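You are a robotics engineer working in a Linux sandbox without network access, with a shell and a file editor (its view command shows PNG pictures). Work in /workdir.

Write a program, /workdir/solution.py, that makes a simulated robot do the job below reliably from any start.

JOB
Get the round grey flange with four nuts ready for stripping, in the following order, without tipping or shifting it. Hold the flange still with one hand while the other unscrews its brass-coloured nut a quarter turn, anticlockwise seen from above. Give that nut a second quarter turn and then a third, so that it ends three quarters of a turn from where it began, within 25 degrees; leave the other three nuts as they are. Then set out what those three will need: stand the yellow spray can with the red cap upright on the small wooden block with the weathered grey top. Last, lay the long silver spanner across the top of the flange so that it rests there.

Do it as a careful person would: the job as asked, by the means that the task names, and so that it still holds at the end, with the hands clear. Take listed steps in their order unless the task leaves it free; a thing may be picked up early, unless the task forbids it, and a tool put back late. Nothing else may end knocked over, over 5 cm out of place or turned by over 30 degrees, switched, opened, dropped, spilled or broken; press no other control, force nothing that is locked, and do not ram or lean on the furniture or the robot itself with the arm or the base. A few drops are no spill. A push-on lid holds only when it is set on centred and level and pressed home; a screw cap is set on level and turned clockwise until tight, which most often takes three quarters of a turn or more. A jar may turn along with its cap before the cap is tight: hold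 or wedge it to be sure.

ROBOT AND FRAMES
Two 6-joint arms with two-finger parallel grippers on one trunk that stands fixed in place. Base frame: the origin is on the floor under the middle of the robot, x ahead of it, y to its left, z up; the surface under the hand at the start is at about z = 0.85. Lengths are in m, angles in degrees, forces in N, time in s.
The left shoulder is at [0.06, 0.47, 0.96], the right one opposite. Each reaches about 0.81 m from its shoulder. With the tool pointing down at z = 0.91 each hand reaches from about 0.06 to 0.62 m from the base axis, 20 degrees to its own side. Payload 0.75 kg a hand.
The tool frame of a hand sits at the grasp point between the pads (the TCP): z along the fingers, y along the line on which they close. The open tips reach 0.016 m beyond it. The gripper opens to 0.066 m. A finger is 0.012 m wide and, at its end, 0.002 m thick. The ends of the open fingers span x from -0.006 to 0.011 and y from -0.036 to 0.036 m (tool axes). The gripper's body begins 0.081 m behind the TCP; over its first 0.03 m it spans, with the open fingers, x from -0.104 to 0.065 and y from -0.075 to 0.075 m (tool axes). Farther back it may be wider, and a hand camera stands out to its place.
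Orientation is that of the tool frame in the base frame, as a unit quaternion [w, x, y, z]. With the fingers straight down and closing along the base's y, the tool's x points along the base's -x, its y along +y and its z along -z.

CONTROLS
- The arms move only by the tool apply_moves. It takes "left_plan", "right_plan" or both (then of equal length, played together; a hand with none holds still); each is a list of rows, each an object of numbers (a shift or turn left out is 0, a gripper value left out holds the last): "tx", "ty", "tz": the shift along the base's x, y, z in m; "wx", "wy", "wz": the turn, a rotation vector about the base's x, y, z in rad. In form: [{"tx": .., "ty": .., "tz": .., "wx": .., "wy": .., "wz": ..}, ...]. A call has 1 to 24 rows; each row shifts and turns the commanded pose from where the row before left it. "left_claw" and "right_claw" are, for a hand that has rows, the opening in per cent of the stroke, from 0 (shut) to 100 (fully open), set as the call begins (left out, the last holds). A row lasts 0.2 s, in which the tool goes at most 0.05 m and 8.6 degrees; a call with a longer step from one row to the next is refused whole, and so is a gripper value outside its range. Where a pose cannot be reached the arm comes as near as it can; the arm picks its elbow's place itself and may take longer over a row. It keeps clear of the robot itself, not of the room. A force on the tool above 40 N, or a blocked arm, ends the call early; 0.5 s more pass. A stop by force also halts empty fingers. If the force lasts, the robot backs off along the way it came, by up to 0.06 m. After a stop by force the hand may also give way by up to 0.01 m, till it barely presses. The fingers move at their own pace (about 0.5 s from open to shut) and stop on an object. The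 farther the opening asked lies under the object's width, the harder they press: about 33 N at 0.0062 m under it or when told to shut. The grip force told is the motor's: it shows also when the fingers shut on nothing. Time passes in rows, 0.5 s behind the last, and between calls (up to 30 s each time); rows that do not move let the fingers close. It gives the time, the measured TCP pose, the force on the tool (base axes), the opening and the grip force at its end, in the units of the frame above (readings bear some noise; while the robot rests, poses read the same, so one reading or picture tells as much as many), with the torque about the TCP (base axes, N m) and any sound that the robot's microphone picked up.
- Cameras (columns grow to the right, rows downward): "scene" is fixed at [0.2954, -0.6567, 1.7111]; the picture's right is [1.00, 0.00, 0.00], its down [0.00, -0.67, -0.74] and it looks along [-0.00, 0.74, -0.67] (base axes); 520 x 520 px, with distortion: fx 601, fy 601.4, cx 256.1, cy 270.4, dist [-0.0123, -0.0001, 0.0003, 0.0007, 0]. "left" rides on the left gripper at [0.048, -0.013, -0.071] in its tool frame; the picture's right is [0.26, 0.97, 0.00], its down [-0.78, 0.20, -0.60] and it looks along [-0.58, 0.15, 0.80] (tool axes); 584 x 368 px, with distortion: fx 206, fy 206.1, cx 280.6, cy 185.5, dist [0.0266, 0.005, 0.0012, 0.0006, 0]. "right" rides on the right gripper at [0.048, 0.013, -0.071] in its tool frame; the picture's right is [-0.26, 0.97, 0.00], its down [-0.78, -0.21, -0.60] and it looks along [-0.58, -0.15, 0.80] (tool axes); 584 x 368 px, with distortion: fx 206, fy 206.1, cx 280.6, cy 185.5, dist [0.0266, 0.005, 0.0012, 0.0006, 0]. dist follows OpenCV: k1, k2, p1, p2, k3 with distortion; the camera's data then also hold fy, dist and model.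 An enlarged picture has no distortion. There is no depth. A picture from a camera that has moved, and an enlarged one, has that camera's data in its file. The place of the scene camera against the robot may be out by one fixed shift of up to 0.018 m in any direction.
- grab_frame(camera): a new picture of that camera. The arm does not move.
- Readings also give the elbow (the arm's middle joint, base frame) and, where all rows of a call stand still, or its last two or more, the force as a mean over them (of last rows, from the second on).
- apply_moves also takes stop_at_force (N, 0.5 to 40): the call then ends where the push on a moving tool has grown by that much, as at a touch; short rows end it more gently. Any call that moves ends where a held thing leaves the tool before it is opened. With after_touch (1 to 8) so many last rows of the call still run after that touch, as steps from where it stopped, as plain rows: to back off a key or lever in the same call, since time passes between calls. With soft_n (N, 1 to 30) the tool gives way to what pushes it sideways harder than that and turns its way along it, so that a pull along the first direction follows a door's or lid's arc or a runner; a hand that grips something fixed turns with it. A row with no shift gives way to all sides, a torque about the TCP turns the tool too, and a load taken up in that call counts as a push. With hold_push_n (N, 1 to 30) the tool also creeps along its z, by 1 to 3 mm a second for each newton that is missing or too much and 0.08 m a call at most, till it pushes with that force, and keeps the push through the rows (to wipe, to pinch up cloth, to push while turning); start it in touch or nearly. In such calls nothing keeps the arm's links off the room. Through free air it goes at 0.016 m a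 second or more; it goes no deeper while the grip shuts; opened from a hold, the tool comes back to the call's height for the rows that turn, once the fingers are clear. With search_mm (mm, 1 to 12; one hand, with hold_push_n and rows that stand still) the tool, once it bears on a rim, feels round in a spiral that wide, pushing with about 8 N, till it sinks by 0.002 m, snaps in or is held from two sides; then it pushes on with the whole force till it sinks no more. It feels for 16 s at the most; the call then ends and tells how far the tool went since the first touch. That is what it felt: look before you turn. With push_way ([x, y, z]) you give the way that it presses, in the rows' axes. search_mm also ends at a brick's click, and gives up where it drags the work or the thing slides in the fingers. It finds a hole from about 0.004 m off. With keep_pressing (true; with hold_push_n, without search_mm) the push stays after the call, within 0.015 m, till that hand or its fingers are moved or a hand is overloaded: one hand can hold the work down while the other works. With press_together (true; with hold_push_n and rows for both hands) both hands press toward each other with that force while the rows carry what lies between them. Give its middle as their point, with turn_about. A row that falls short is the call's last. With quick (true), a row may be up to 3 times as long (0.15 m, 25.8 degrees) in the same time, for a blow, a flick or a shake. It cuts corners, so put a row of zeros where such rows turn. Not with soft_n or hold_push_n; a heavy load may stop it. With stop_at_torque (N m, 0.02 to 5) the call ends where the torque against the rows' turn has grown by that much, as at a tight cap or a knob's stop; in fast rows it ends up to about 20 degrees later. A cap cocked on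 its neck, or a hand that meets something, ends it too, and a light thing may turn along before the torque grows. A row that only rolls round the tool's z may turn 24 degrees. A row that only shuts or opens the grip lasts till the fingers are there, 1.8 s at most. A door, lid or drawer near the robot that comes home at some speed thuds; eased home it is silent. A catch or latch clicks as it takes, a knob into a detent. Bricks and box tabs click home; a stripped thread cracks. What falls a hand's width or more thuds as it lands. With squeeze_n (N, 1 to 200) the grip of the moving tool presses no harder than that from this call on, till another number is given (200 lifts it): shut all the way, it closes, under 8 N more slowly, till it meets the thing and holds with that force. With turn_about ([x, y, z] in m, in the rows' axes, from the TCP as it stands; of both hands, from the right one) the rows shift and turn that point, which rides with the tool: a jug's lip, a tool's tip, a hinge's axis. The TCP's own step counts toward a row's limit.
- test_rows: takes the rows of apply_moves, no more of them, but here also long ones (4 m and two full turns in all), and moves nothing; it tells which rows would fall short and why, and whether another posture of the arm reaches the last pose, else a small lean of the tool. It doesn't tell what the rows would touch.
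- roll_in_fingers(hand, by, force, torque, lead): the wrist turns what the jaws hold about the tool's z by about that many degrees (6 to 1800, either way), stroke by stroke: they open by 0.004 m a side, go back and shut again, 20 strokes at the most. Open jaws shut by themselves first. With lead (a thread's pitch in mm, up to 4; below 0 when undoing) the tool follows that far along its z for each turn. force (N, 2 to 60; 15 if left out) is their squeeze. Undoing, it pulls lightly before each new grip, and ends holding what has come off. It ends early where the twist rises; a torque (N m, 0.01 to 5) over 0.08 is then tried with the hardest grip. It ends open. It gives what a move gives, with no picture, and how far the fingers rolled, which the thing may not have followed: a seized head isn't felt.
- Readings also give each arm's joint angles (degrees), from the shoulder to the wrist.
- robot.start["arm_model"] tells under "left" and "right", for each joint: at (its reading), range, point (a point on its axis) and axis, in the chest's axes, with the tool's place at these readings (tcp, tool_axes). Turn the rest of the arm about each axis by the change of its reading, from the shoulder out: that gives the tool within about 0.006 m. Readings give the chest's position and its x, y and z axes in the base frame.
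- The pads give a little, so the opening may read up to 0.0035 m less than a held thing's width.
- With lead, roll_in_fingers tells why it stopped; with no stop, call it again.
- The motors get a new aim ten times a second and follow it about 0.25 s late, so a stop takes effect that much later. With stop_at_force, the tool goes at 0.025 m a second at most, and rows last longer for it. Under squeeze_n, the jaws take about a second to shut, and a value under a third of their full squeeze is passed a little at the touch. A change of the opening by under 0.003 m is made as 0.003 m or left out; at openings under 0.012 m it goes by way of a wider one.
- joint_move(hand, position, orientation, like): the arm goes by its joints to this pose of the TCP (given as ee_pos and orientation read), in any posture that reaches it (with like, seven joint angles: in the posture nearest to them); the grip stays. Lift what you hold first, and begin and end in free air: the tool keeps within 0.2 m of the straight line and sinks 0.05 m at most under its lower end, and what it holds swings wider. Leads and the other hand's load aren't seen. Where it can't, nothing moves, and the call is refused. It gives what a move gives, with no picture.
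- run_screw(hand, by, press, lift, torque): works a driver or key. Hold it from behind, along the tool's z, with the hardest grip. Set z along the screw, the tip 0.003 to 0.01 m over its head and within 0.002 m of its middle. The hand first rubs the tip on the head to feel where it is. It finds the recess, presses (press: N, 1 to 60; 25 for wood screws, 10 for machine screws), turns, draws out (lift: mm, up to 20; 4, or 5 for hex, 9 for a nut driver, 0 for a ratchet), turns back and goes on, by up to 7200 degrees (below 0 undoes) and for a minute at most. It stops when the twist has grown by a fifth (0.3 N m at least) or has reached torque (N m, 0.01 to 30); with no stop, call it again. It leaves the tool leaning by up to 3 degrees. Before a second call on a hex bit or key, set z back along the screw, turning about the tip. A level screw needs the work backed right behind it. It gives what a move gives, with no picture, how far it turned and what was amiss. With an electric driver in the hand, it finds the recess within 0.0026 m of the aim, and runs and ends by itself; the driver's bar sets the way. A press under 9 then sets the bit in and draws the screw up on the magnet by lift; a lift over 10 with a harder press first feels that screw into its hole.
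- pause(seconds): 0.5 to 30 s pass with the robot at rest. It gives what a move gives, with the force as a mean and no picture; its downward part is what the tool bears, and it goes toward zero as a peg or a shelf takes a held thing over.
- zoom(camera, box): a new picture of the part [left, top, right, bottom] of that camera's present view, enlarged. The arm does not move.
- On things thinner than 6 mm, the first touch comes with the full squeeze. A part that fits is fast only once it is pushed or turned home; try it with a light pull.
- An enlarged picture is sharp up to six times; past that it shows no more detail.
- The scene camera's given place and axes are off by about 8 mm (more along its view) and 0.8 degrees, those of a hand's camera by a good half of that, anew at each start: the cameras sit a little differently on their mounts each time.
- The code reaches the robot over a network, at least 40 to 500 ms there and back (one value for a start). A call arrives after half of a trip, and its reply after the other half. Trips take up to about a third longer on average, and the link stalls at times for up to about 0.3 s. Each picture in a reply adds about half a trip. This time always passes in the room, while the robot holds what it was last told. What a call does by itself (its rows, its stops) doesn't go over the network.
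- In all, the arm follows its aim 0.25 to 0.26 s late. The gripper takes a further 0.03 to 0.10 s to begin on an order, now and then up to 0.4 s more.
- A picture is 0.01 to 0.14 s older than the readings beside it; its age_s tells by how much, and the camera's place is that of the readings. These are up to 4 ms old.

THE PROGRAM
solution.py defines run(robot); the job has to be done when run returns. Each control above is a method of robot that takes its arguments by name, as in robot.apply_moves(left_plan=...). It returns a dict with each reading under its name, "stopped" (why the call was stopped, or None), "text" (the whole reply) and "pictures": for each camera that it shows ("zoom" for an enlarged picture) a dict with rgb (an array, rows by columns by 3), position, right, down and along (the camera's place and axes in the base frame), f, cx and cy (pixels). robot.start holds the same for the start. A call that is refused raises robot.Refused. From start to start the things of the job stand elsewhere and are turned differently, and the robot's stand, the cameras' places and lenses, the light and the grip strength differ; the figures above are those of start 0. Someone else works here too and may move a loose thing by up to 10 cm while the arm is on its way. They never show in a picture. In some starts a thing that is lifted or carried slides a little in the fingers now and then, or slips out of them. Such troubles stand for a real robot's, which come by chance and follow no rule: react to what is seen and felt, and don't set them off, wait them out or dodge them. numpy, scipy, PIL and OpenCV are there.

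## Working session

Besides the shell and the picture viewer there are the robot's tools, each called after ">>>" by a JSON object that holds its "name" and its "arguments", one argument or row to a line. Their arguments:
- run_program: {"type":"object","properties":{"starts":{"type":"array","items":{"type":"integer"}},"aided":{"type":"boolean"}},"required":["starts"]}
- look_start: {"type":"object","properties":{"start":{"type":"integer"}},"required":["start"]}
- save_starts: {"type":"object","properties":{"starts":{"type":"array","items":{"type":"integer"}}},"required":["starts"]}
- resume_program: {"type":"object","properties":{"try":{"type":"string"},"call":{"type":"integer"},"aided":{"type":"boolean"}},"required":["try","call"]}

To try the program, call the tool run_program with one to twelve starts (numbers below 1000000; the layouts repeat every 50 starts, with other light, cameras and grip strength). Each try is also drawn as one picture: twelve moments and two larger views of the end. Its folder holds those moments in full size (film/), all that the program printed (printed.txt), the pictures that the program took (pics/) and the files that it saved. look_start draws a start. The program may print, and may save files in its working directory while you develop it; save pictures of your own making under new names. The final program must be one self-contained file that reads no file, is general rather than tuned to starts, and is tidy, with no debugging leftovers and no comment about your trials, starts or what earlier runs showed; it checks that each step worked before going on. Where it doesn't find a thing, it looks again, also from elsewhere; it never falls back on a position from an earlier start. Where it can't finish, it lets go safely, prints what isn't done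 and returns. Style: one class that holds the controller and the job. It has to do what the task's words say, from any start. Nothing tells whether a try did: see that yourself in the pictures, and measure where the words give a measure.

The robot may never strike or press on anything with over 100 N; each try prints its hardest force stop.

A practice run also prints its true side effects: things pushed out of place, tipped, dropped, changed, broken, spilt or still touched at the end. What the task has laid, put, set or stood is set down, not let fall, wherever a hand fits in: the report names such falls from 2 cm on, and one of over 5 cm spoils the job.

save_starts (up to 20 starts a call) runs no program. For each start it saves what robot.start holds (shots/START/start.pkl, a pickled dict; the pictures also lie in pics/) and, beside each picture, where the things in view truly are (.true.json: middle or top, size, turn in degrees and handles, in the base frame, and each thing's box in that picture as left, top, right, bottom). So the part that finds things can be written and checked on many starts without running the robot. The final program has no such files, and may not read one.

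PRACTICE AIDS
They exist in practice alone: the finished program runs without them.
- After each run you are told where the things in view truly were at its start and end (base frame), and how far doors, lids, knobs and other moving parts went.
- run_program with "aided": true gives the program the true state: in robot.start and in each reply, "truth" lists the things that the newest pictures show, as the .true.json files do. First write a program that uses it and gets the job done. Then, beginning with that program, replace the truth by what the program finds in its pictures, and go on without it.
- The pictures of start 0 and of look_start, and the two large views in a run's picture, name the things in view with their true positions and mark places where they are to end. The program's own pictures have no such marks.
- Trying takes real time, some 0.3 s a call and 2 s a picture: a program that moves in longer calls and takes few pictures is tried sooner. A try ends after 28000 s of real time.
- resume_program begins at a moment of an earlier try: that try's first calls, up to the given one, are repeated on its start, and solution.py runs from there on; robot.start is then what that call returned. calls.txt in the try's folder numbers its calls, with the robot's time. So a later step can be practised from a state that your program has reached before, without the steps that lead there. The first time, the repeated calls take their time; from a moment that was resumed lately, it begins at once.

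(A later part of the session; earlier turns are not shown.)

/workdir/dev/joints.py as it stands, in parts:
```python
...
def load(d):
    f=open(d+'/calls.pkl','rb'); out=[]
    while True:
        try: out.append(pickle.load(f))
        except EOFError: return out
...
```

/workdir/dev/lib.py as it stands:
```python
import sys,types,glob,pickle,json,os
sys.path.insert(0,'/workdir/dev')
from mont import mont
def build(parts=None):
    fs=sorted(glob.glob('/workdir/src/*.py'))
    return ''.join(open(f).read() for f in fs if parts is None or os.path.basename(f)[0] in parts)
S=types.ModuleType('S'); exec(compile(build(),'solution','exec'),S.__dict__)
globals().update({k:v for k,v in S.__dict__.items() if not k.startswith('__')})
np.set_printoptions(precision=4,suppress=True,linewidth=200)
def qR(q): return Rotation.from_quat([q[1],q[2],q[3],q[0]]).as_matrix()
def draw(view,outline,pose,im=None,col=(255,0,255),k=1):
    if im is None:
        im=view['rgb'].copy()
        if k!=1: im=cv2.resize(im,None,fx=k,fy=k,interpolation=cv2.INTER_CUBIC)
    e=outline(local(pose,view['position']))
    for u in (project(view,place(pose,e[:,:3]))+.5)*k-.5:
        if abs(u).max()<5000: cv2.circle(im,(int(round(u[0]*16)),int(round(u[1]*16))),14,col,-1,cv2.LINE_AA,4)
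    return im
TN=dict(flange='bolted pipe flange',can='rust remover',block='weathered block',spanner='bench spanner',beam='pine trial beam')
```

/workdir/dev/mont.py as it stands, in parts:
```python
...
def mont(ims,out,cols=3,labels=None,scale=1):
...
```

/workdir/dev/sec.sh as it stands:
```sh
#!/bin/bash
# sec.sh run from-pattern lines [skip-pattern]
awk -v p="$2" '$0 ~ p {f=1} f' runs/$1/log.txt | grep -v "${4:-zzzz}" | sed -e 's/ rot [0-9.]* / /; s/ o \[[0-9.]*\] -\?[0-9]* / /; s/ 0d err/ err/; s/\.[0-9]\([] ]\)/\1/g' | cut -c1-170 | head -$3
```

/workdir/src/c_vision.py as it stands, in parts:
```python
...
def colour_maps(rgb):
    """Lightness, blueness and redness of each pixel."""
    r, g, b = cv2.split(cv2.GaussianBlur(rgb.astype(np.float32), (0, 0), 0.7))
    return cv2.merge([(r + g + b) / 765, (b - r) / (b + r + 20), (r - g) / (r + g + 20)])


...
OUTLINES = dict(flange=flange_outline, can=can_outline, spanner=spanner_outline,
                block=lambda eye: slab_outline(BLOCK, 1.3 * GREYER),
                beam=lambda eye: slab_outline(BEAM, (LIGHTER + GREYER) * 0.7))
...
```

```bash
cd /workdir && sed -n 48,275p runs/011_start2/log.txt | grep -v "^  v\|settle\|locate\|face_brass\|fit_nut\|level\|skew" | cut -c1-190
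```

```text
== hold_flange
#16 t49 R1 right_claw=0.0 [411.4 37.7 1015.8] cmd [0.0 0.0 0.0] 0d err [-0.6 1.7 -0.7] rot 1.3 F [-13 -19 -8] gap 0.0 19N o [1153.6] -0 
#17 t53 R13 [456.8 95.4 962.3] cmd [46.7 59.3 -52.9] 19d err [-1.3 -1.6 -0.6] rot 1.4 F [-10 -12 2] gap 0.0 19N o [1153.8] -0 
#18 t54 R3 [458.8 98.7 954.2] cmd [1.3 1.6 -12.2] 0d err [0.7 1.7 4.1] rot 1.3 F [2 6 7] gap 0.0 19N o [1153.9] 0 
  > fit (([486.6 155.4 852.0] yaw 14.2 tilt 0.3), 0.9139, 0.7829) moved [-6.4 2.6 2.0]
#20 t56 R3 [452.6 98.7 933.9] cmd [-7.4 1.4 -21.7] 0d err [1.2 -1.4 1.4] rot 1.5 F [4 4 6] gap 0.0 19N o [1154.0] 0 
#21 t57 R2 [450.4 99.9 924.6] cmd [-1.2 1.4 -8.5] 0d err [-1.0 -0.2 -0.8] rot 1.2 F [3 4 5] gap 0.0 19N o [1154.1] -0 
  > fit (([485.2 156.5 850.5] yaw 14.2 tilt 0.2), 0.8801, 0.6899) moved [-1.1 0.5 0.5]
#23 t58 R2 [450.5 100.4 916.0] cmd [-0.4 0.6 -8.8] 0d err [0.5 -0.1 0.2] rot 1.1 F [5 4 6] gap 0.0 20N o [1154.4] 1 
#24 t61 R10 hold_push_n=8 keep_pressing=True [450.4 100.8 901.7] cmd [0.0 0.0 0.0] 0d err [-0.1 0.4 -14.3] rot 1.8 F [12 16 11] gap 0.0 19N o [1154.5] 0 
#25 t64 R10 hold_push_n=8 keep_pressing=True [450.4 100.9 901.7] cmd [0.0 0.0 0.0] 0d err [0.0 0.1 0.0] rot 2.3 F [11 15 13] gap 0.0 19N o [1154.6] 1 
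#26 t65 L1 left_claw=51.5 [306.7 378.0 1154.7] cmd [0.0 0.0 0.0] 0d err [0.0 0.1 0.1] rot 0.7 F [2 -2 1] gap 33.9 0N o [901.6] 13 
#27 t71 L24 [523.2 184.5 999.9] cmd [219.8 -198.4 -151.2] 89d err [-3.3 4.9 -3.6] rot 0.9 F [-22 14 -8] gap 33.9 0N o [901.6] 12 
  = turned 0.0 truth 0.0 nut in tool [13.1 -13.1 103.6]
== stroke
#30 t73 L6 [535.8 165.4 953.9] cmd [13.1 -19.0 -45.3] 19d err [-0.5 -0.1 -0.7] rot 1.4 F [-22 17 -5] gap 33.9 0N o [901.6] 12 
#31 t75 L3 [539.3 163.3 944.7] cmd [0.5 0.1 -15.4] 0d err [3.0 -2.2 6.2] rot 1.0 F [6 -3 7] gap 33.9 0N o [901.6] 13 
#32 t76 L2 [534.6 166.0 922.3] cmd [-3.0 2.2 -9.4] 0d err [-1.7 0.5 -13.0] rot 1.7 F [16 -10 5] gap 33.9 0N o [901.6] 12 
#33 t77 L3 [534.7 166.2 932.8] cmd [1.7 -0.5 12.3] 0d err [-1.6 0.7 -1.8] rot 1.9 F [-15 10 -7] gap 33.9 0N o [901.7] 12 
  = turned 2.1 truth 0.0 nut in tool [4.4 -3.2 33.8]
#36 t79 L2 [536.5 164.2 935.9] cmd [2.0 -1.6 -5.5] 2d err [-0.2 -0.4 8.6] rot 1.5 F [-24 15 -6] gap 33.9 0N o [901.7] 12 
#37 t81 L3 [540.1 162.0 920.0] cmd [2.5 -1.3 -21.2] 0d err [1.1 -0.9 5.3] rot 1.0 F [3 -1 6] gap 33.9 0N o [901.8] 12 
#38 t82 L2 [539.5 162.5 909.3] cmd [-1.1 0.9 -10.8] 0d err [0.5 -0.4 0.1] rot 0.9 F [6 -4 6] gap 33.9 0N o [901.8] 11 
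  = turned 2.6 truth 0.0 nut in tool [1.8 0.2 9.7]
#40 t83 L1 left_claw=0.0 [540.8 162.8 909.1] cmd [0.0 0.0 0.0] 0d err [1.3 0.3 -0.2] rot 0.9 F [18 -11 12] gap 19.5 25N o [901.7] 13 
#41 t85 L4 [540.3 162.7 908.9] cmd [0.0 0.0 0.0] 20d err [-0.5 -0.1 -0.2] rot 1.0 F [-6 4 3] gap 19.5 25N o [901.7] 12 
#42 t86 L1 left_claw=51.5 [540.3 162.6 909.1] cmd [0.0 0.0 0.0] 0d err [0.0 -0.1 0.2] rot 1.0 F [-6 5 -2] gap 34.3 0N o [901.7] 13 
  = turned 21.0 truth 20.1 nut in tool [1.9 2.2 9.4]
== stroke
#44 t88 L4 [535.7 167.6 919.2] cmd [-2.9 1.6 27.4] 1d err [-1.7 3.4 -17.3] rot 2.3 F [-13 10 -7] gap 34.3 0N o [901.7] 12 
#45 t90 L3 [537.3 163.7 943.8] cmd [1.7 -3.4 17.3] 0d err [-0.1 -0.5 7.3] rot 1.5 F [-21 15 -8] gap 34.3 0N o [901.7] 13 
#46 t93 L11 [538.0 160.7 931.8] cmd [-0.4 0.4 -8.2] 61d err [1.1 -3.4 -3.8] rot 1.2 F [10 -7 1] gap 34.3 0N o [901.8] 12 
  = turned 20.9 truth 20.1 nut in tool [-1.6 1.7 32.0]
#49 t94 L2 [536.6 164.3 924.1] cmd [-0.0 3.9 -4.0] 1d err [-1.4 -0.3 -3.7] rot 1.6 F [21 -14 4] gap 34.3 0N o [901.8] 12 
#50 t96 L3 [540.5 163.1 923.4] cmd [3.7 -1.3 -13.2] 0d err [0.2 0.1 12.5] rot 0.6 F [4 -3 4] gap 34.3 0N o [901.8] 12 
#51 t97 L3 [540.9 163.1 913.6] cmd [-0.2 -0.1 -12.8] 0d err [0.6 0.1 3.0] rot 0.5 F [8 -5 5] gap 34.3 0N o [901.8] 11 
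#52 t98 L2 [541.2 162.8 909.6] cmd [-0.6 -0.1 -6.4] 0d err [0.9 -0.2 2.4] rot 0.4 F [6 -4 6] gap 34.3 0N o [901.8] 11 
  = turned 20.8 truth 20.1 nut in tool [1.7 0.4 9.9]
#54 t100 L1 left_claw=0.0 [541.3 162.8 908.1] cmd [0.0 0.0 0.0] 0d err [0.1 0.0 -1.5] rot 0.5 F [5 -6 7] gap 19.9 24N o [901.7] 14 
#55 t102 L6 [540.6 163.2 907.9] cmd [0.0 0.0 0.0] 33d err [-0.7 0.4 -0.2] rot 0.9 F [-20 13 0] gap 19.9 25N o [901.7] 13 
#56 t104 L1 left_claw=51.5 [540.6 163.1 908.0] cmd [0.0 0.0 0.0] 0d err [0.0 -0.1 0.1] rot 0.9 F [-5 4 -1] gap 33.9 0N o [901.7] 13 
  = turned 54.8 truth 52.2 nut in tool [1.8 1.5 8.0]
== stroke
#58 t105 L1 left_claw=0.0 [540.6 163.1 908.0] cmd [0.0 0.0 0.0] 0d err [0.0 0.0 0.0] rot 0.8 F [-6 4 -0] gap 19.9 25N o [901.7] 13 
#59 t107 L5 [540.1 163.1 908.2] cmd [0.0 0.0 0.0] 27d err [-0.5 0.0 0.2] rot 0.8 F [-17 11 -0] gap 19.5 25N o [901.6] 13 
#60 t109 L1 left_claw=51.5 [540.2 163.0 908.2] cmd [0.0 0.0 0.0] 0d err [0.1 -0.1 0.0] rot 0.8 F [-5 4 -1] gap 33.5 0N o [901.6] 12 
  = turned 79.8 truth 79.5 nut in tool [2.0 2.4 8.2]
== stroke
#62 t111 L4 [536.2 167.4 921.2] cmd [-3.0 1.8 28.6] 1d err [-1.0 2.6 -15.6] rot 2.1 F [-13 9 -7] gap 33.5 0N o [901.7] 12 
#63 t112 L3 [537.7 164.8 941.8] cmd [1.0 -2.6 15.6] 0d err [0.5 -0.0 5.0] rot 1.7 F [-20 13 -7] gap 33.5 0N o [901.7] 13 
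#64 t115 L11 [537.6 161.4 934.1] cmd [-1.3 -0.4 -6.1] 61d err [1.2 -3.0 -1.6] rot 1.3 F [-1 0 -2] gap 33.5 0N o [901.7] 12 
  = turned 85.9 truth 79.5 nut in tool [-1.3 1.4 34.4]
#67 t117 L2 [537.2 164.9 922.2] cmd [0.0 3.9 -6.3] 6d err [-0.4 -0.4 -5.6] rot 2.0 F [22 -16 3] gap 33.5 0N o [901.7] 12 
#68 t119 L3 [539.6 164.4 918.4] cmd [2.7 -1.2 -11.9] 0d err [-0.3 0.7 8.1] rot 1.2 F [10 -7 3] gap 33.5 0N o [901.7] 10 
#69 t120 L2 [540.1 164.4 912.0] cmd [0.3 -0.7 -9.5] 0d err [0.2 0.7 3.1] rot 0.9 F [14 -8 4] gap 33.5 0N o [901.7] 12 
#70 t121 L2 [541.2 163.6 911.1] cmd [-0.2 -0.7 -5.3] 0d err [1.3 -0.1 4.4] rot 0.7 F [10 -6 6] gap 33.5 0N o [901.7] 13 
#71 t122 L2 [539.5 164.7 903.5] cmd [-1.3 0.1 -4.7] 0d err [-0.4 1.0 -2.9] rot 0.8 F [13 -7 5] gap 33.5 0N o [901.7] 11 
  = turned 81.1 truth 79.5 nut in tool [1.9 -2.1 3.8]
#73 t124 L1 left_claw=0.0 [540.9 164.4 903.6] cmd [0.0 0.0 0.0] 0d err [1.4 -0.3 0.1] rot 0.6 F [-9 6 -1] gap 19.5 25N o [901.7] 11 
#74 t125 L3 [540.6 164.5 903.5] cmd [0.0 0.0 0.0] 10d err [-0.3 0.1 -0.1] rot 0.9 F [-8 6 -0] gap 19.5 26N o [901.7] 11 
#75 t127 L1 left_claw=51.5 [540.7 164.5 903.6] cmd [0.0 0.0 0.0] 0d err [0.1 0.0 0.1] rot 0.8 F [-4 2 -1] gap 34.3 0N o [901.7] 12 
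  = turned 94.6 truth 93.7 nut in tool [2.0 1.1 3.3]
== stroke
#77 t128 L2 [539.4 165.0 902.3] cmd [-1.7 1.1 2.3] 2d err [0.4 -0.6 -3.6] rot 0.8 F [18 -11 4] gap 33.9 0N o [901.6] 14 
#78 t130 L1 left_claw=0.0 [540.0 165.1 902.0] cmd [0.0 0.0 0.0] 0d err [0.6 0.1 -0.3] rot 0.9 F [20 -12 3] gap 19.1 25N o [901.7] 13 
#79 t132 L6 [539.2 165.4 901.9] cmd [0.0 0.0 0.0] 33d err [-0.8 0.3 -0.1] rot 1.0 F [-8 7 -2] gap 19.1 24N o [901.7] 14 
#80 t134 L1 left_claw=51.5 [539.8 165.5 902.1] cmd [0.0 0.0 0.0] 0d err [0.6 0.1 0.2] rot 1.0 F [-2 2 -1] gap 33.9 0N o [901.6] 14 
  = turned 125.9 truth 125.2 nut in tool [2.6 2.2 2.0]
== stroke
#82 t135 L2 [535.7 166.5 901.8] cmd [-3.0 -0.0 3.7] 2d err [-1.1 1.0 -4.0] rot 1.9 F [12 -6 -0] gap 33.9 0N o [901.6] 13 
#83 t136 L1 left_claw=0.0 [538.2 168.5 902.1] cmd [0.0 0.0 0.0] 0d err [2.5 2.0 0.3] rot 1.8 F [19 -11 1] gap 19.1 25N o [901.7] 10 
#84 t138 L4 [537.1 168.5 901.8] cmd [0.0 0.0 0.0] 16d err [-1.1 0.0 -0.3] rot 1.9 F [15 -8 1] gap 19.1 25N o [901.6] 11 
#85 t139 L1 left_claw=51.5 [535.0 167.7 901.9] cmd [0.0 0.0 0.0] 0d err [-2.1 -0.8 0.1] rot 2.2 F [5 -2 -1] gap 33.9 0N o [901.6] 13 
  = turned 141.9 truth 138.9 nut in tool [4.9 -0.1 2.0]
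== stroke
#87 t141 L4 [530.5 169.3 936.5] cmd [-2.8 1.6 35.0] 2d err [-1.7 0.0 -0.4] rot 2.3 F [-15 11 -7] gap 33.9 0N o [901.6] 13 
#88 t144 L11 [534.2 164.1 926.8] cmd [3.4 -1.7 -0.8] 60d err [0.3 -3.5 -8.9] rot 2.2 F [13 -7 -1] gap 33.9 0N o [901.6] 13 
#89 t145 L2 [532.8 168.0 931.3] cmd [-0.3 3.5 8.9] 0d err [-1.1 0.4 -4.4] rot 2.8 F [-0 -1 -8] gap 33.9 0N o [901.5] 12 
  = turned 140.6 truth 138.9 nut in tool [-0.2 -3.8 31.8]
#92 t147 L3 [537.9 165.5 931.0] cmd [4.5 -1.6 -17.9] 1d err [0.6 -0.9 17.6] rot 1.0 F [13 -8 4] gap 33.9 0N o [901.5] 12 
#93 t149 L3 [537.1 166.3 913.9] cmd [-0.6 0.9 -17.7] 0d err [-0.2 -0.1 0.6] rot 1.1 F [13 -10 5] gap 33.9 0N o [901.5] 12 
#94 t150 L2 [538.1 166.0 912.2] cmd [0.2 0.1 -6.6] 0d err [0.8 -0.4 4.9] rot 0.7 F [9 -7 5] gap 33.9 0N o [901.5] 13 
#95 t151 L2 [537.5 167.4 904.6] cmd [-0.8 0.4 -5.5] 0d err [0.2 1.0 -2.1] rot 0.8 F [11 -7 5] gap 33.9 0N o [901.5] 12 
  = turned 139.5 truth 138.9 nut in tool [1.5 -1.8 4.9]
#97 t152 L1 left_claw=0.0 [538.9 166.6 904.0] cmd [0.0 0.0 0.0] 0d err [1.4 -0.8 -0.6] rot 0.4 F [23 -15 8] gap 19.5 25N o [901.5] 12 
#98 t154 L6 [537.9 167.0 904.2] cmd [0.0 0.0 0.0] 33d err [-1.0 0.4 0.2] rot 0.8 F [-7 4 0] gap 19.5 25N o [901.6] 12 
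#99 t156 L1 left_claw=51.5 [537.9 166.9 904.2] cmd [0.0 0.0 0.0] 0d err [0.0 -0.1 0.0] rot 0.8 F [-4 2 -1] gap 34.3 0N o [901.5] 12 
  = turned 174.4 truth 171.9 nut in tool [1.8 1.5 4.0]
== stroke
#101 t158 L1 left_claw=0.0 [538.0 166.8 904.3] cmd [0.0 0.0 0.0] 0d err [0.1 -0.1 0.1] rot 0.8 F [-4 3 0] gap 19.5 26N o [901.5] 12 
#102 t160 L2 [537.7 166.9 904.4] cmd [0.0 0.0 0.0] 6d err [-0.3 0.1 0.1] rot 1.0 F [-19 12 1] gap 19.5 25N o [901.6] 12 
#103 t162 L1 left_claw=51.5 [537.8 166.8 904.4] cmd [0.0 0.0 0.0] 0d err [0.1 -0.1 0.0] rot 1.0 F [-4 3 -1] gap 34.3 0N o [901.5] 13 
  = turned 177.6 truth 177.5 nut in tool [1.6 1.8 4.2]
== stroke
#105 t163 L2 [535.8 168.0 902.0] cmd [-2.5 1.1 1.4] 2d err [0.5 0.1 -3.8] rot 1.1 F [23 -17 6] gap 33.9 0N o [901.5] 12 
#106 t165 L1 left_claw=0.0 [537.2 169.4 902.0] cmd [0.0 0.0 0.0] 0d err [1.4 1.4 0.0] rot 1.0 F [7 -5 0] gap 19.1 25N o [901.6] 12 
#107 t166 L5 [535.8 169.2 902.1] cmd [0.0 0.0 0.0] 24d err [-1.4 -0.2 0.1] rot 1.4 F [-4 3 -0] gap 19.1 25N o [901.6] 12 
#108 t168 L1 left_claw=51.5 [535.9 169.1 902.1] cmd [0.0 0.0 0.0] 0d err [0.1 -0.1 0.0] rot 1.3 F [-3 2 -0] gap 33.9 0N o [901.5] 12 
  = turned 202.7 truth 199.9 nut in tool [3.8 2.0 2.2]
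== stroke
#110 t170 L4 [530.4 174.5 926.8] cmd [-3.4 1.8 34.7] 1d err [-2.1 3.6 -10.0] rot 2.9 F [-8 6 -8] gap 33.9 0N o [901.5] 12 
#111 t173 L11 [533.0 166.4 934.8] cmd [2.1 -5.2 8.9] 59d err [0.5 -2.9 -0.9] rot 2.2 F [-9 5 -8] gap 33.9 0N o [901.5] 12 
  = turned 201.8 truth 199.9 nut in tool [-1.4 -0.0 35.2]
#114 t175 L2 [534.6 167.8 930.0] cmd [1.0 3.2 -7.2] 0d err [0.6 -1.8 2.4] rot 1.9 F [24 -16 4] gap 33.9 0N o [901.5] 12 
#115 t176 L3 [535.6 168.0 918.4] cmd [1.6 0.2 -17.2] 0d err [-0.6 -0.0 5.6] rot 1.2 F [19 -12 4] gap 33.9 0N o [901.5] 12 
#116 t178 L2 [536.2 169.1 910.9] cmd [0.6 0.0 -9.6] 0d err [-0.0 1.1 2.1] rot 1.0 F [15 -10 4] gap 33.9 0N o [901.5] 12 
#117 t179 L2 [536.3 169.1 910.8] cmd [0.0 -1.1 -4.7] 0d err [0.1 1.1 4.6] rot 1.0 F [2 -2 2] gap 33.9 0N o [901.5] 12 
#118 t180 L2 [537.8 168.2 909.6] cmd [-0.1 -1.1 -4.7] 0d err [1.6 0.2 3.5] rot 0.5 F [8 -3 5] gap 33.9 0N o [901.5] 12 
  = turned 200.1 truth 199.9 nut in tool [1.9 0.7 9.6]
#120 t182 L1 left_claw=0.0 [538.0 168.1 909.4] cmd [0.0 0.0 0.0] 0d err [0.2 -0.1 -0.2] rot 0.5 F [5 -5 6] gap 19.9 25N o [901.5] 13 
#121 t183 L6 [536.8 168.1 909.1] cmd [0.0 0.0 0.0] 33d err [-1.2 0.0 -0.3] rot 1.0 F [-10 7 1] gap 19.9 25N o [901.5] 13 
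#122 t185 L1 left_claw=51.5 [537.1 168.4 909.1] cmd [0.0 0.0 0.0] 0d err [0.3 0.3 0.0] rot 0.9 F [-8 6 1] gap 33.5 0N o [901.5] 14 
  = turned 233.3 truth 234.2 nut in tool [1.9 1.9 9.1]
== stroke
#124 t186 L1 left_claw=0.0 [536.9 168.3 909.0] cmd [0.0 0.0 0.0] 0d err [-0.2 -0.1 -0.1] rot 1.0 F [-16 10 0] gap 19.9 25N o [901.5] 13 
#125 t188 L6 [535.8 168.3 909.0] cmd [0.0 0.0 0.0] 29d err [-1.1 0.0 0.0] rot 1.3 F [-23 15 0] gap 19.5 24N o [901.5] 13 
#126 t189 L1 left_claw=51.5 [536.1 168.6 909.0] cmd [0.0 0.0 0.0] 0d err [0.3 0.3 0.0] rot 1.4 F [-11 8 -0] gap 33.5 0N o [901.5] 12 
  = turned 264.4 truth 262.8 nut in tool [2.4 2.7 9.1]
== stroke
```

```bash
cd /workdir && dev/sec.sh 011_start7 "== stand_can" 40 "zzz"; dev/sec.sh 011_start1 "== stand_can" 80 "settle"; cat dev/mont.py
```

```text
== stand_can
  v145_scene
  > locate (can, 0.62, 0.8) -> ([410 -231 848] yaw -0 tilt 0.4)
  > locate (block, 0.62, 0.8) -> ([387 -84 849] yaw 134 tilt 0.1)
#146 t276 L1 left_claw=100 [308 379 1181] cmd [0 0 0] err [0 -0 0] F [-1 0 -0] gap 66 0N 
#147 t280 L16 [285 85 1060] cmd [-17 -300 -124] 44d err [-5 5 3] F [-2 5 2] gap 66 0N 
  v148_left
  > locate (block, 0.14, 2) -> ([398 -90 850] yaw 133 tilt 1.2)
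== pick_can
#149 t282 R1 right_claw=100 [312 -562 1194] cmd [0 0 0] err [-0 0 0] F [7 -3 5] gap 66 0N 
#150 t285 R13 [327 -282 1159] cmd [23 280 -41] 56d err [-8 0 6] F [1 -1 6] gap 66 0N 
  v151_right
  > locate (can, 0.14, 2) -> ([408 -242 854] yaw 0 tilt 1.4)
#152 t289 R13 [372 -265 1124] cmd [39 13 -24] 15d err [4 3 -10] F [9 8 7] gap 66 0N 
  > settle (right, 0.004, 0.008, 4) -> True
  v153_right
  > fit (([408 -242 850] yaw 0 tilt 0.3), 0.2415, 0.6885) moved [0 -0 0]
!!! Trouble: the can is not before the fingers.
== withdraw
#154 t294 L15 [305 382 1148] cmd [19 296 97] 44d err [1 1 -8] F [2 -3 -7] gap 66 0N 
#155 t298 R15 [308 -561 1164] cmd [-67 -293 38] 61d err [3 -2 1] F [2 1 -7] gap 66 0N 
== stand_can
  v156_scene
  > locate (can, 0.62, 0.8) -> ([410 -231 848] yaw -0 tilt 0.5)
  > locate (block, 0.62, 0.8) -> ([387 -84 849] yaw 134 tilt 0.1)
#157 t300 L1 left_claw=100 [305 382 1150] cmd [0 0 0] err [0 0 0] F [4 -2 -2] gap 66 0N 
#158 t304 L16 [286 81 1060] cmd [-14 -302 -93] 44d err [-3 1 3] F [-4 11 -3] gap 66 0N 
  v159_left
  > locate (block, 0.14, 2) -> ([399 -91 849] yaw 133 tilt 1.6)
== pick_can
#160 t306 R1 right_claw=100 [307 -561 1167] cmd [0 0 0] err [-0 0 0] F [3 -2 -2] gap 66 0N 
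#161 t309 R13 [327 -283 1159] cmd [28 279 -14] 56d err [-7 -1 6] F [-1 -2 4] gap 66 0N 
  v162_right
  > locate (can, 0.14, 2) -> ([409 -241 853] yaw 0 tilt 1.4)
#163 t313 R13 [372 -262 1125] cmd [40 15 -24] 15d err [4 5 -8] F [9 8 8] gap 66 0N 
  > settle (right, 0.004, 0.008, 4) -> True
  v164_right
  > fit (([409 -241 850] yaw 0 tilt 0.3), 0.2393, 0.6803) moved [-0 -0 0]
!!! Trouble: the can is not before the fingers.
== withdraw
== stand_can
  v153_scene
  > locate (can, 0.62, 0.8) -> ([403 -225 850] yaw 0 tilt 0.5)
  > locate (block, 0.62, 0.8) -> ([284 -53 849] yaw 1 tilt 0.3)
#154 t217 L1 left_claw=100 [307 381 1170] cmd [0 0 0] err [-0 0 0] F [5 -1 1] gap 65 0N 
#155 t220 L13 [205 124 1063] cmd [-98 -260 -112] 50d err [-3 2 4] F [0 1 7] gap 65 0N 
  v156_left
  > locate (block, 0.14, 2) -> ([300 -62 853] yaw 4 tilt 1.4)
== pick_can
#157 t221 R1 right_claw=100 [308 -562 1195] cmd [0 0 0] err [-0 0 0] F [7 -3 7] gap 65 0N 
#158 t225 R13 [327 -276 1160] cmd [22 284 -39] 56d err [-2 1 4] F [-2 -2 3] gap 65 0N 
  v159_right
  > locate (can, 0.14, 2) -> ([411 -237 851] yaw 0 tilt 0.3)
#160 t228 R13 [372 -261 1127] cmd [42 11 -22] 15d err [2 3 -9] F [10 8 8] gap 65 0N 
#161 t229 R2 [375 -261 1128] cmd [5 1 -2] err [-2 -1 3] F [2 3 5] gap 65 0N 
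  v162_right
  > fit (([412 -235 851] yaw 0 tilt 0.2), 0.2586, 0.6803) moved [1 1 1]
!!! Trouble: the can is not before the fingers.
== withdraw
#163 t233 L13 [307 376 1151] cmd [99 256 97] 50d err [3 -4 -7] F [1 -1 -8] gap 65 0N 
#164 t236 R15 [306 -560 1163] cmd [-70 -297 37] 57d err [2 -1 -1] F [3 -0 -8] gap 65 0N 
== stand_can
  v165_scene
  > locate (can, 0.62, 0.8) -> ([403 -225 850] yaw 0 tilt 0.4)
  > locate (block, 0.62, 0.8) -> ([284 -53 849] yaw 1 tilt 0.2)
#166 t238 L1 left_claw=100 [307 376 1152] cmd [0 0 0] err [0 0 0] F [3 -1 -4] gap 65 0N 
#167 t241 L13 [208 124 1066] cmd [-98 -255 -94] 50d err [-1 3 8] F [1 1 6] gap 65 0N 
  v168_left
  > locate (block, 0.14, 2) -> ([300 -61 854] yaw 4 tilt 1.2)
== pick_can
#169 t243 R1 right_claw=100 [306 -560 1165] cmd [0 0 0] err [-0 0 0] F [5 -1 -3] gap 65 0N 
#170 t246 R13 [323 -277 1161] cmd [23 283 -9] 56d err [-7 -0 5] F [-2 -4 0] gap 65 0N 
  v171_right
  > locate (can, 0.14, 2) -> ([432 -236 840] yaw 0 tilt 3.1)
#172 t249 R13 [393 -260 1137] cmd [68 15 -24] 16d err [2 1 0] F [0 0 6] gap 65 0N 
#173 t251 R3 [398 -257 1126] cmd [5 3 -11] err [0 -0 -0] F [-0 2 7] gap 65 0N 
  v174_right
  > fit (([423 -229 844] yaw 0 tilt 1.2), 0.9567, 0.6148) moved [-8 7 -6]
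#175 t252 R4 [399 -242 1109] cmd [0 17 -17] 2d err [0 -1 0] F [1 -1 6] gap 65 0N 
#176 t253 R2 [399 -239 1102] cmd [-0 1 -6] err [0 1 -0] F [2 -0 7] gap 65 0N 
#177 t255 R5 [421 -224 1072] cmd [23 14 -28] err [-1 -0 -1] F [-1 -0 5] gap 65 0N 
#178 t256 R2 [422 -223 1064] cmd [1 0 -9] err [0 0 1] F [-0 2 7] gap 65 0N 
#179 t258 R1 right_claw=0 [423 -224 1064] cmd [0 0 0] err [0 -0 -0] F [-4 -2 3] gap 54 33N 
#180 t260 R7 [422 -224 1121] cmd [0 0 70] 2d err [-0 -0 -12] F [-10 -6 -12] gap 54 33N 
#181 t261 R3 [422 -223 1137] cmd [0 0 12] err [-0 0 3] F [-12 -8 -14] gap 54 33N 
  v182_left
  > locate (block, 0.14, 2) -> ([300 -61 854] yaw 4 tilt 1.2)
== carry_can
#183 t266 R21 [304 -64 1138] cmd [-122 162 2] 25d err [3 -3 -1] F [-8 -13 -13] gap 54 33N 
#184 t267 R2 [300 -60 1140] cmd [-3 3 1] err [-0 0 0] F [-7 -14 -14] gap 54 33N 
  v185_left
  > locate (block, 0.14, 2) -> ([300 -59 856] yaw 5 tilt 2.1)
  > locate (can, 0.05, 4, 0.07017) -> ([320 -99 913] yaw 0 tilt 1.6)
  > sight_can_over_block (0.07017) -> ([320 -99 907] yaw 0 tilt 1.6)
#186 t269 R6 [275 -16 1150] cmd [-25 43 11] 2d err [0 0 -1] F [-7 -15 -15] gap 54 34N 
  v187_left
  > locate (block, 0.14, 2) -> ([300 -57 857] yaw 5 tilt 2.3)
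  > locate (can, 0.05, 4, 0.08017) -> ([290 -53 923] yaw 0 tilt 3.5)
  > sight_can_over_block (0.08017) -> ([290 -53 915] yaw 0 tilt 3.5)
#188 t271 R2 [273 -12 1139] cmd [-1 3 -10] 3d err [-0 -0 -0] F [-7 -18 -15] gap 54 33N 
  v189_left
  > locate (block, 0.14, 2) -> ([301 -63 852] yaw 4 tilt 1.7)
  > locate (can, 0.05, 4, 0.06927) -> ([281 -38 931] yaw 0 tilt 3.4)
  > sight_can_over_block (0.06927) -> ([281 -38 929] yaw 0 tilt 3.4)
#190 t273 R5 [295 -44 1108] cmd [21 -36 -19] 3d err [0 5 -12] F [9 16 5] gap 54 33N 
#191 t274 R2 [295 -48 1113] cmd [-0 -5 5] err [0 1 0] F [7 13 -2] gap 54 33N 
  v192_left
  > locate (block, 0.14, 2) -> ([300 -57 857] yaw 4 tilt 2.1)
  > locate (can, 0.05, 4, 0.04307) -> ([297 -69 884] yaw 0 tilt 2.4)
  > sight_can_over_block (0.04307) -> ([297 -69 877] yaw 0 tilt 2.4)
#193 t276 R4 [287 -41 1151] cmd [-7 12 24] 2d err [-1 -5 13] F [-7 -16 -15] gap 54 33N 
#194 t277 R3 [288 -35 1146] cmd [1 5 -10] err [-0 -0 5] F [1 0 4] gap 54 33N 
#195 t278 R2 [288 -34 1135] cmd [0 0 -7] err [0 0 -2] F [1 3 4] gap 54 33N 
  v196_left
  > locate (block, 0.14, 2) -> ([300 -57 857] yaw 4 tilt 2.2)
  > locate (can, 0.05, 4, 0.06547) -> ([307 -82 904] yaw 0 tilt 4.3)
  > sight_can_over_block (0.06547) -> ([307 -82 897] yaw 0 tilt 4.3)
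#197 t280 R5 [266 -3 1133] cmd [-23 32 1] 4d err [0 -1 -3] F [-5 -14 -11] gap 54 32N 
!!! Trouble: the can does not get over the block.
== withdraw
import sys, pickle, numpy as np
from PIL import Image, ImageDraw
def load(f):
    if f.endswith('.pkl'): return Image.fromarray(pickle.load(open(f,'rb'))['rgb'])
    return Image.open(f).convert('RGB')
def mont(ims,out,cols=3,labels=None,scale=1):
    ims=[Image.fromarray(i) if isinstance(i,np.ndarray) else i for i in ims]
    if scale!=1: ims=[i.resize((int(i.width*scale),int(i.height*scale)),Image.LANCZOS) for i in ims]
    w=max(i.width for i in ims);h=max(i.height for i in ims); rows=-(-len(ims)//cols)
    M=Image.new('RGB',(w*min(cols,len(ims)),h*rows))
    for k,i in enumerate(ims):
        M.paste(i,((k%cols)*w,(k//cols)*h))
        if labels:
            d=ImageDraw.Draw(M); d.rectangle([(k%cols)*w,(k//cols)*h,(k%cols)*w+6*len(str(labels[k]))+6,(k//cols)*h+13],fill=(0,0,0)); d.text(((k%cols)*w+3,(k//cols)*h+1),str(labels[k]),fill=(255,255,0))
    M.save(out)
if __name__=='__main__':
    out,cols,scale=sys.argv[1],int(sys.argv[2]),float(sys.argv[3]); fs=sys.argv[4:]
    mont([load(f) for f in fs],out,cols,['/'.join(f.split('/')[-3:]).replace('runs/','').replace('pics/','') for f in fs],scale)
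```

```bash
cd /workdir && cat > dev/t_cv.py <<'E'
from lib import *
import sys
def loadv(f):
    v=pickle.load(open(f,'rb')); v['maps']=colour_maps(v['rgb']); v['clear']=v['clear'].astype(np.float32); return v
if __name__=='__main__':
    ims=[];L=[]
    for f in sys.argv[1:]:
        v=loadv('/workdir/runs/'+f+'.pkl'); im=draw(v,can_outline,v['layout']['can']); 
        if 'block' in v['layout']: draw(v,OUTLINES['block'],v['layout']['block'],im,(0,255,255))
        ims.append(im);L.append(f)
    mont(ims,'/workdir/dev/m.png',3,L)
E
cd dev && python3 t_cv.py 011_start7/v151_right 011_start7/v153_right 011_start1/v159_right 011_start1/v162_right 011_start1/v171_right 011_start1/v174_right 011_start1/v182_left 011_start1/v185_left 011_start1/v189_left
```

```text
(no output)
```

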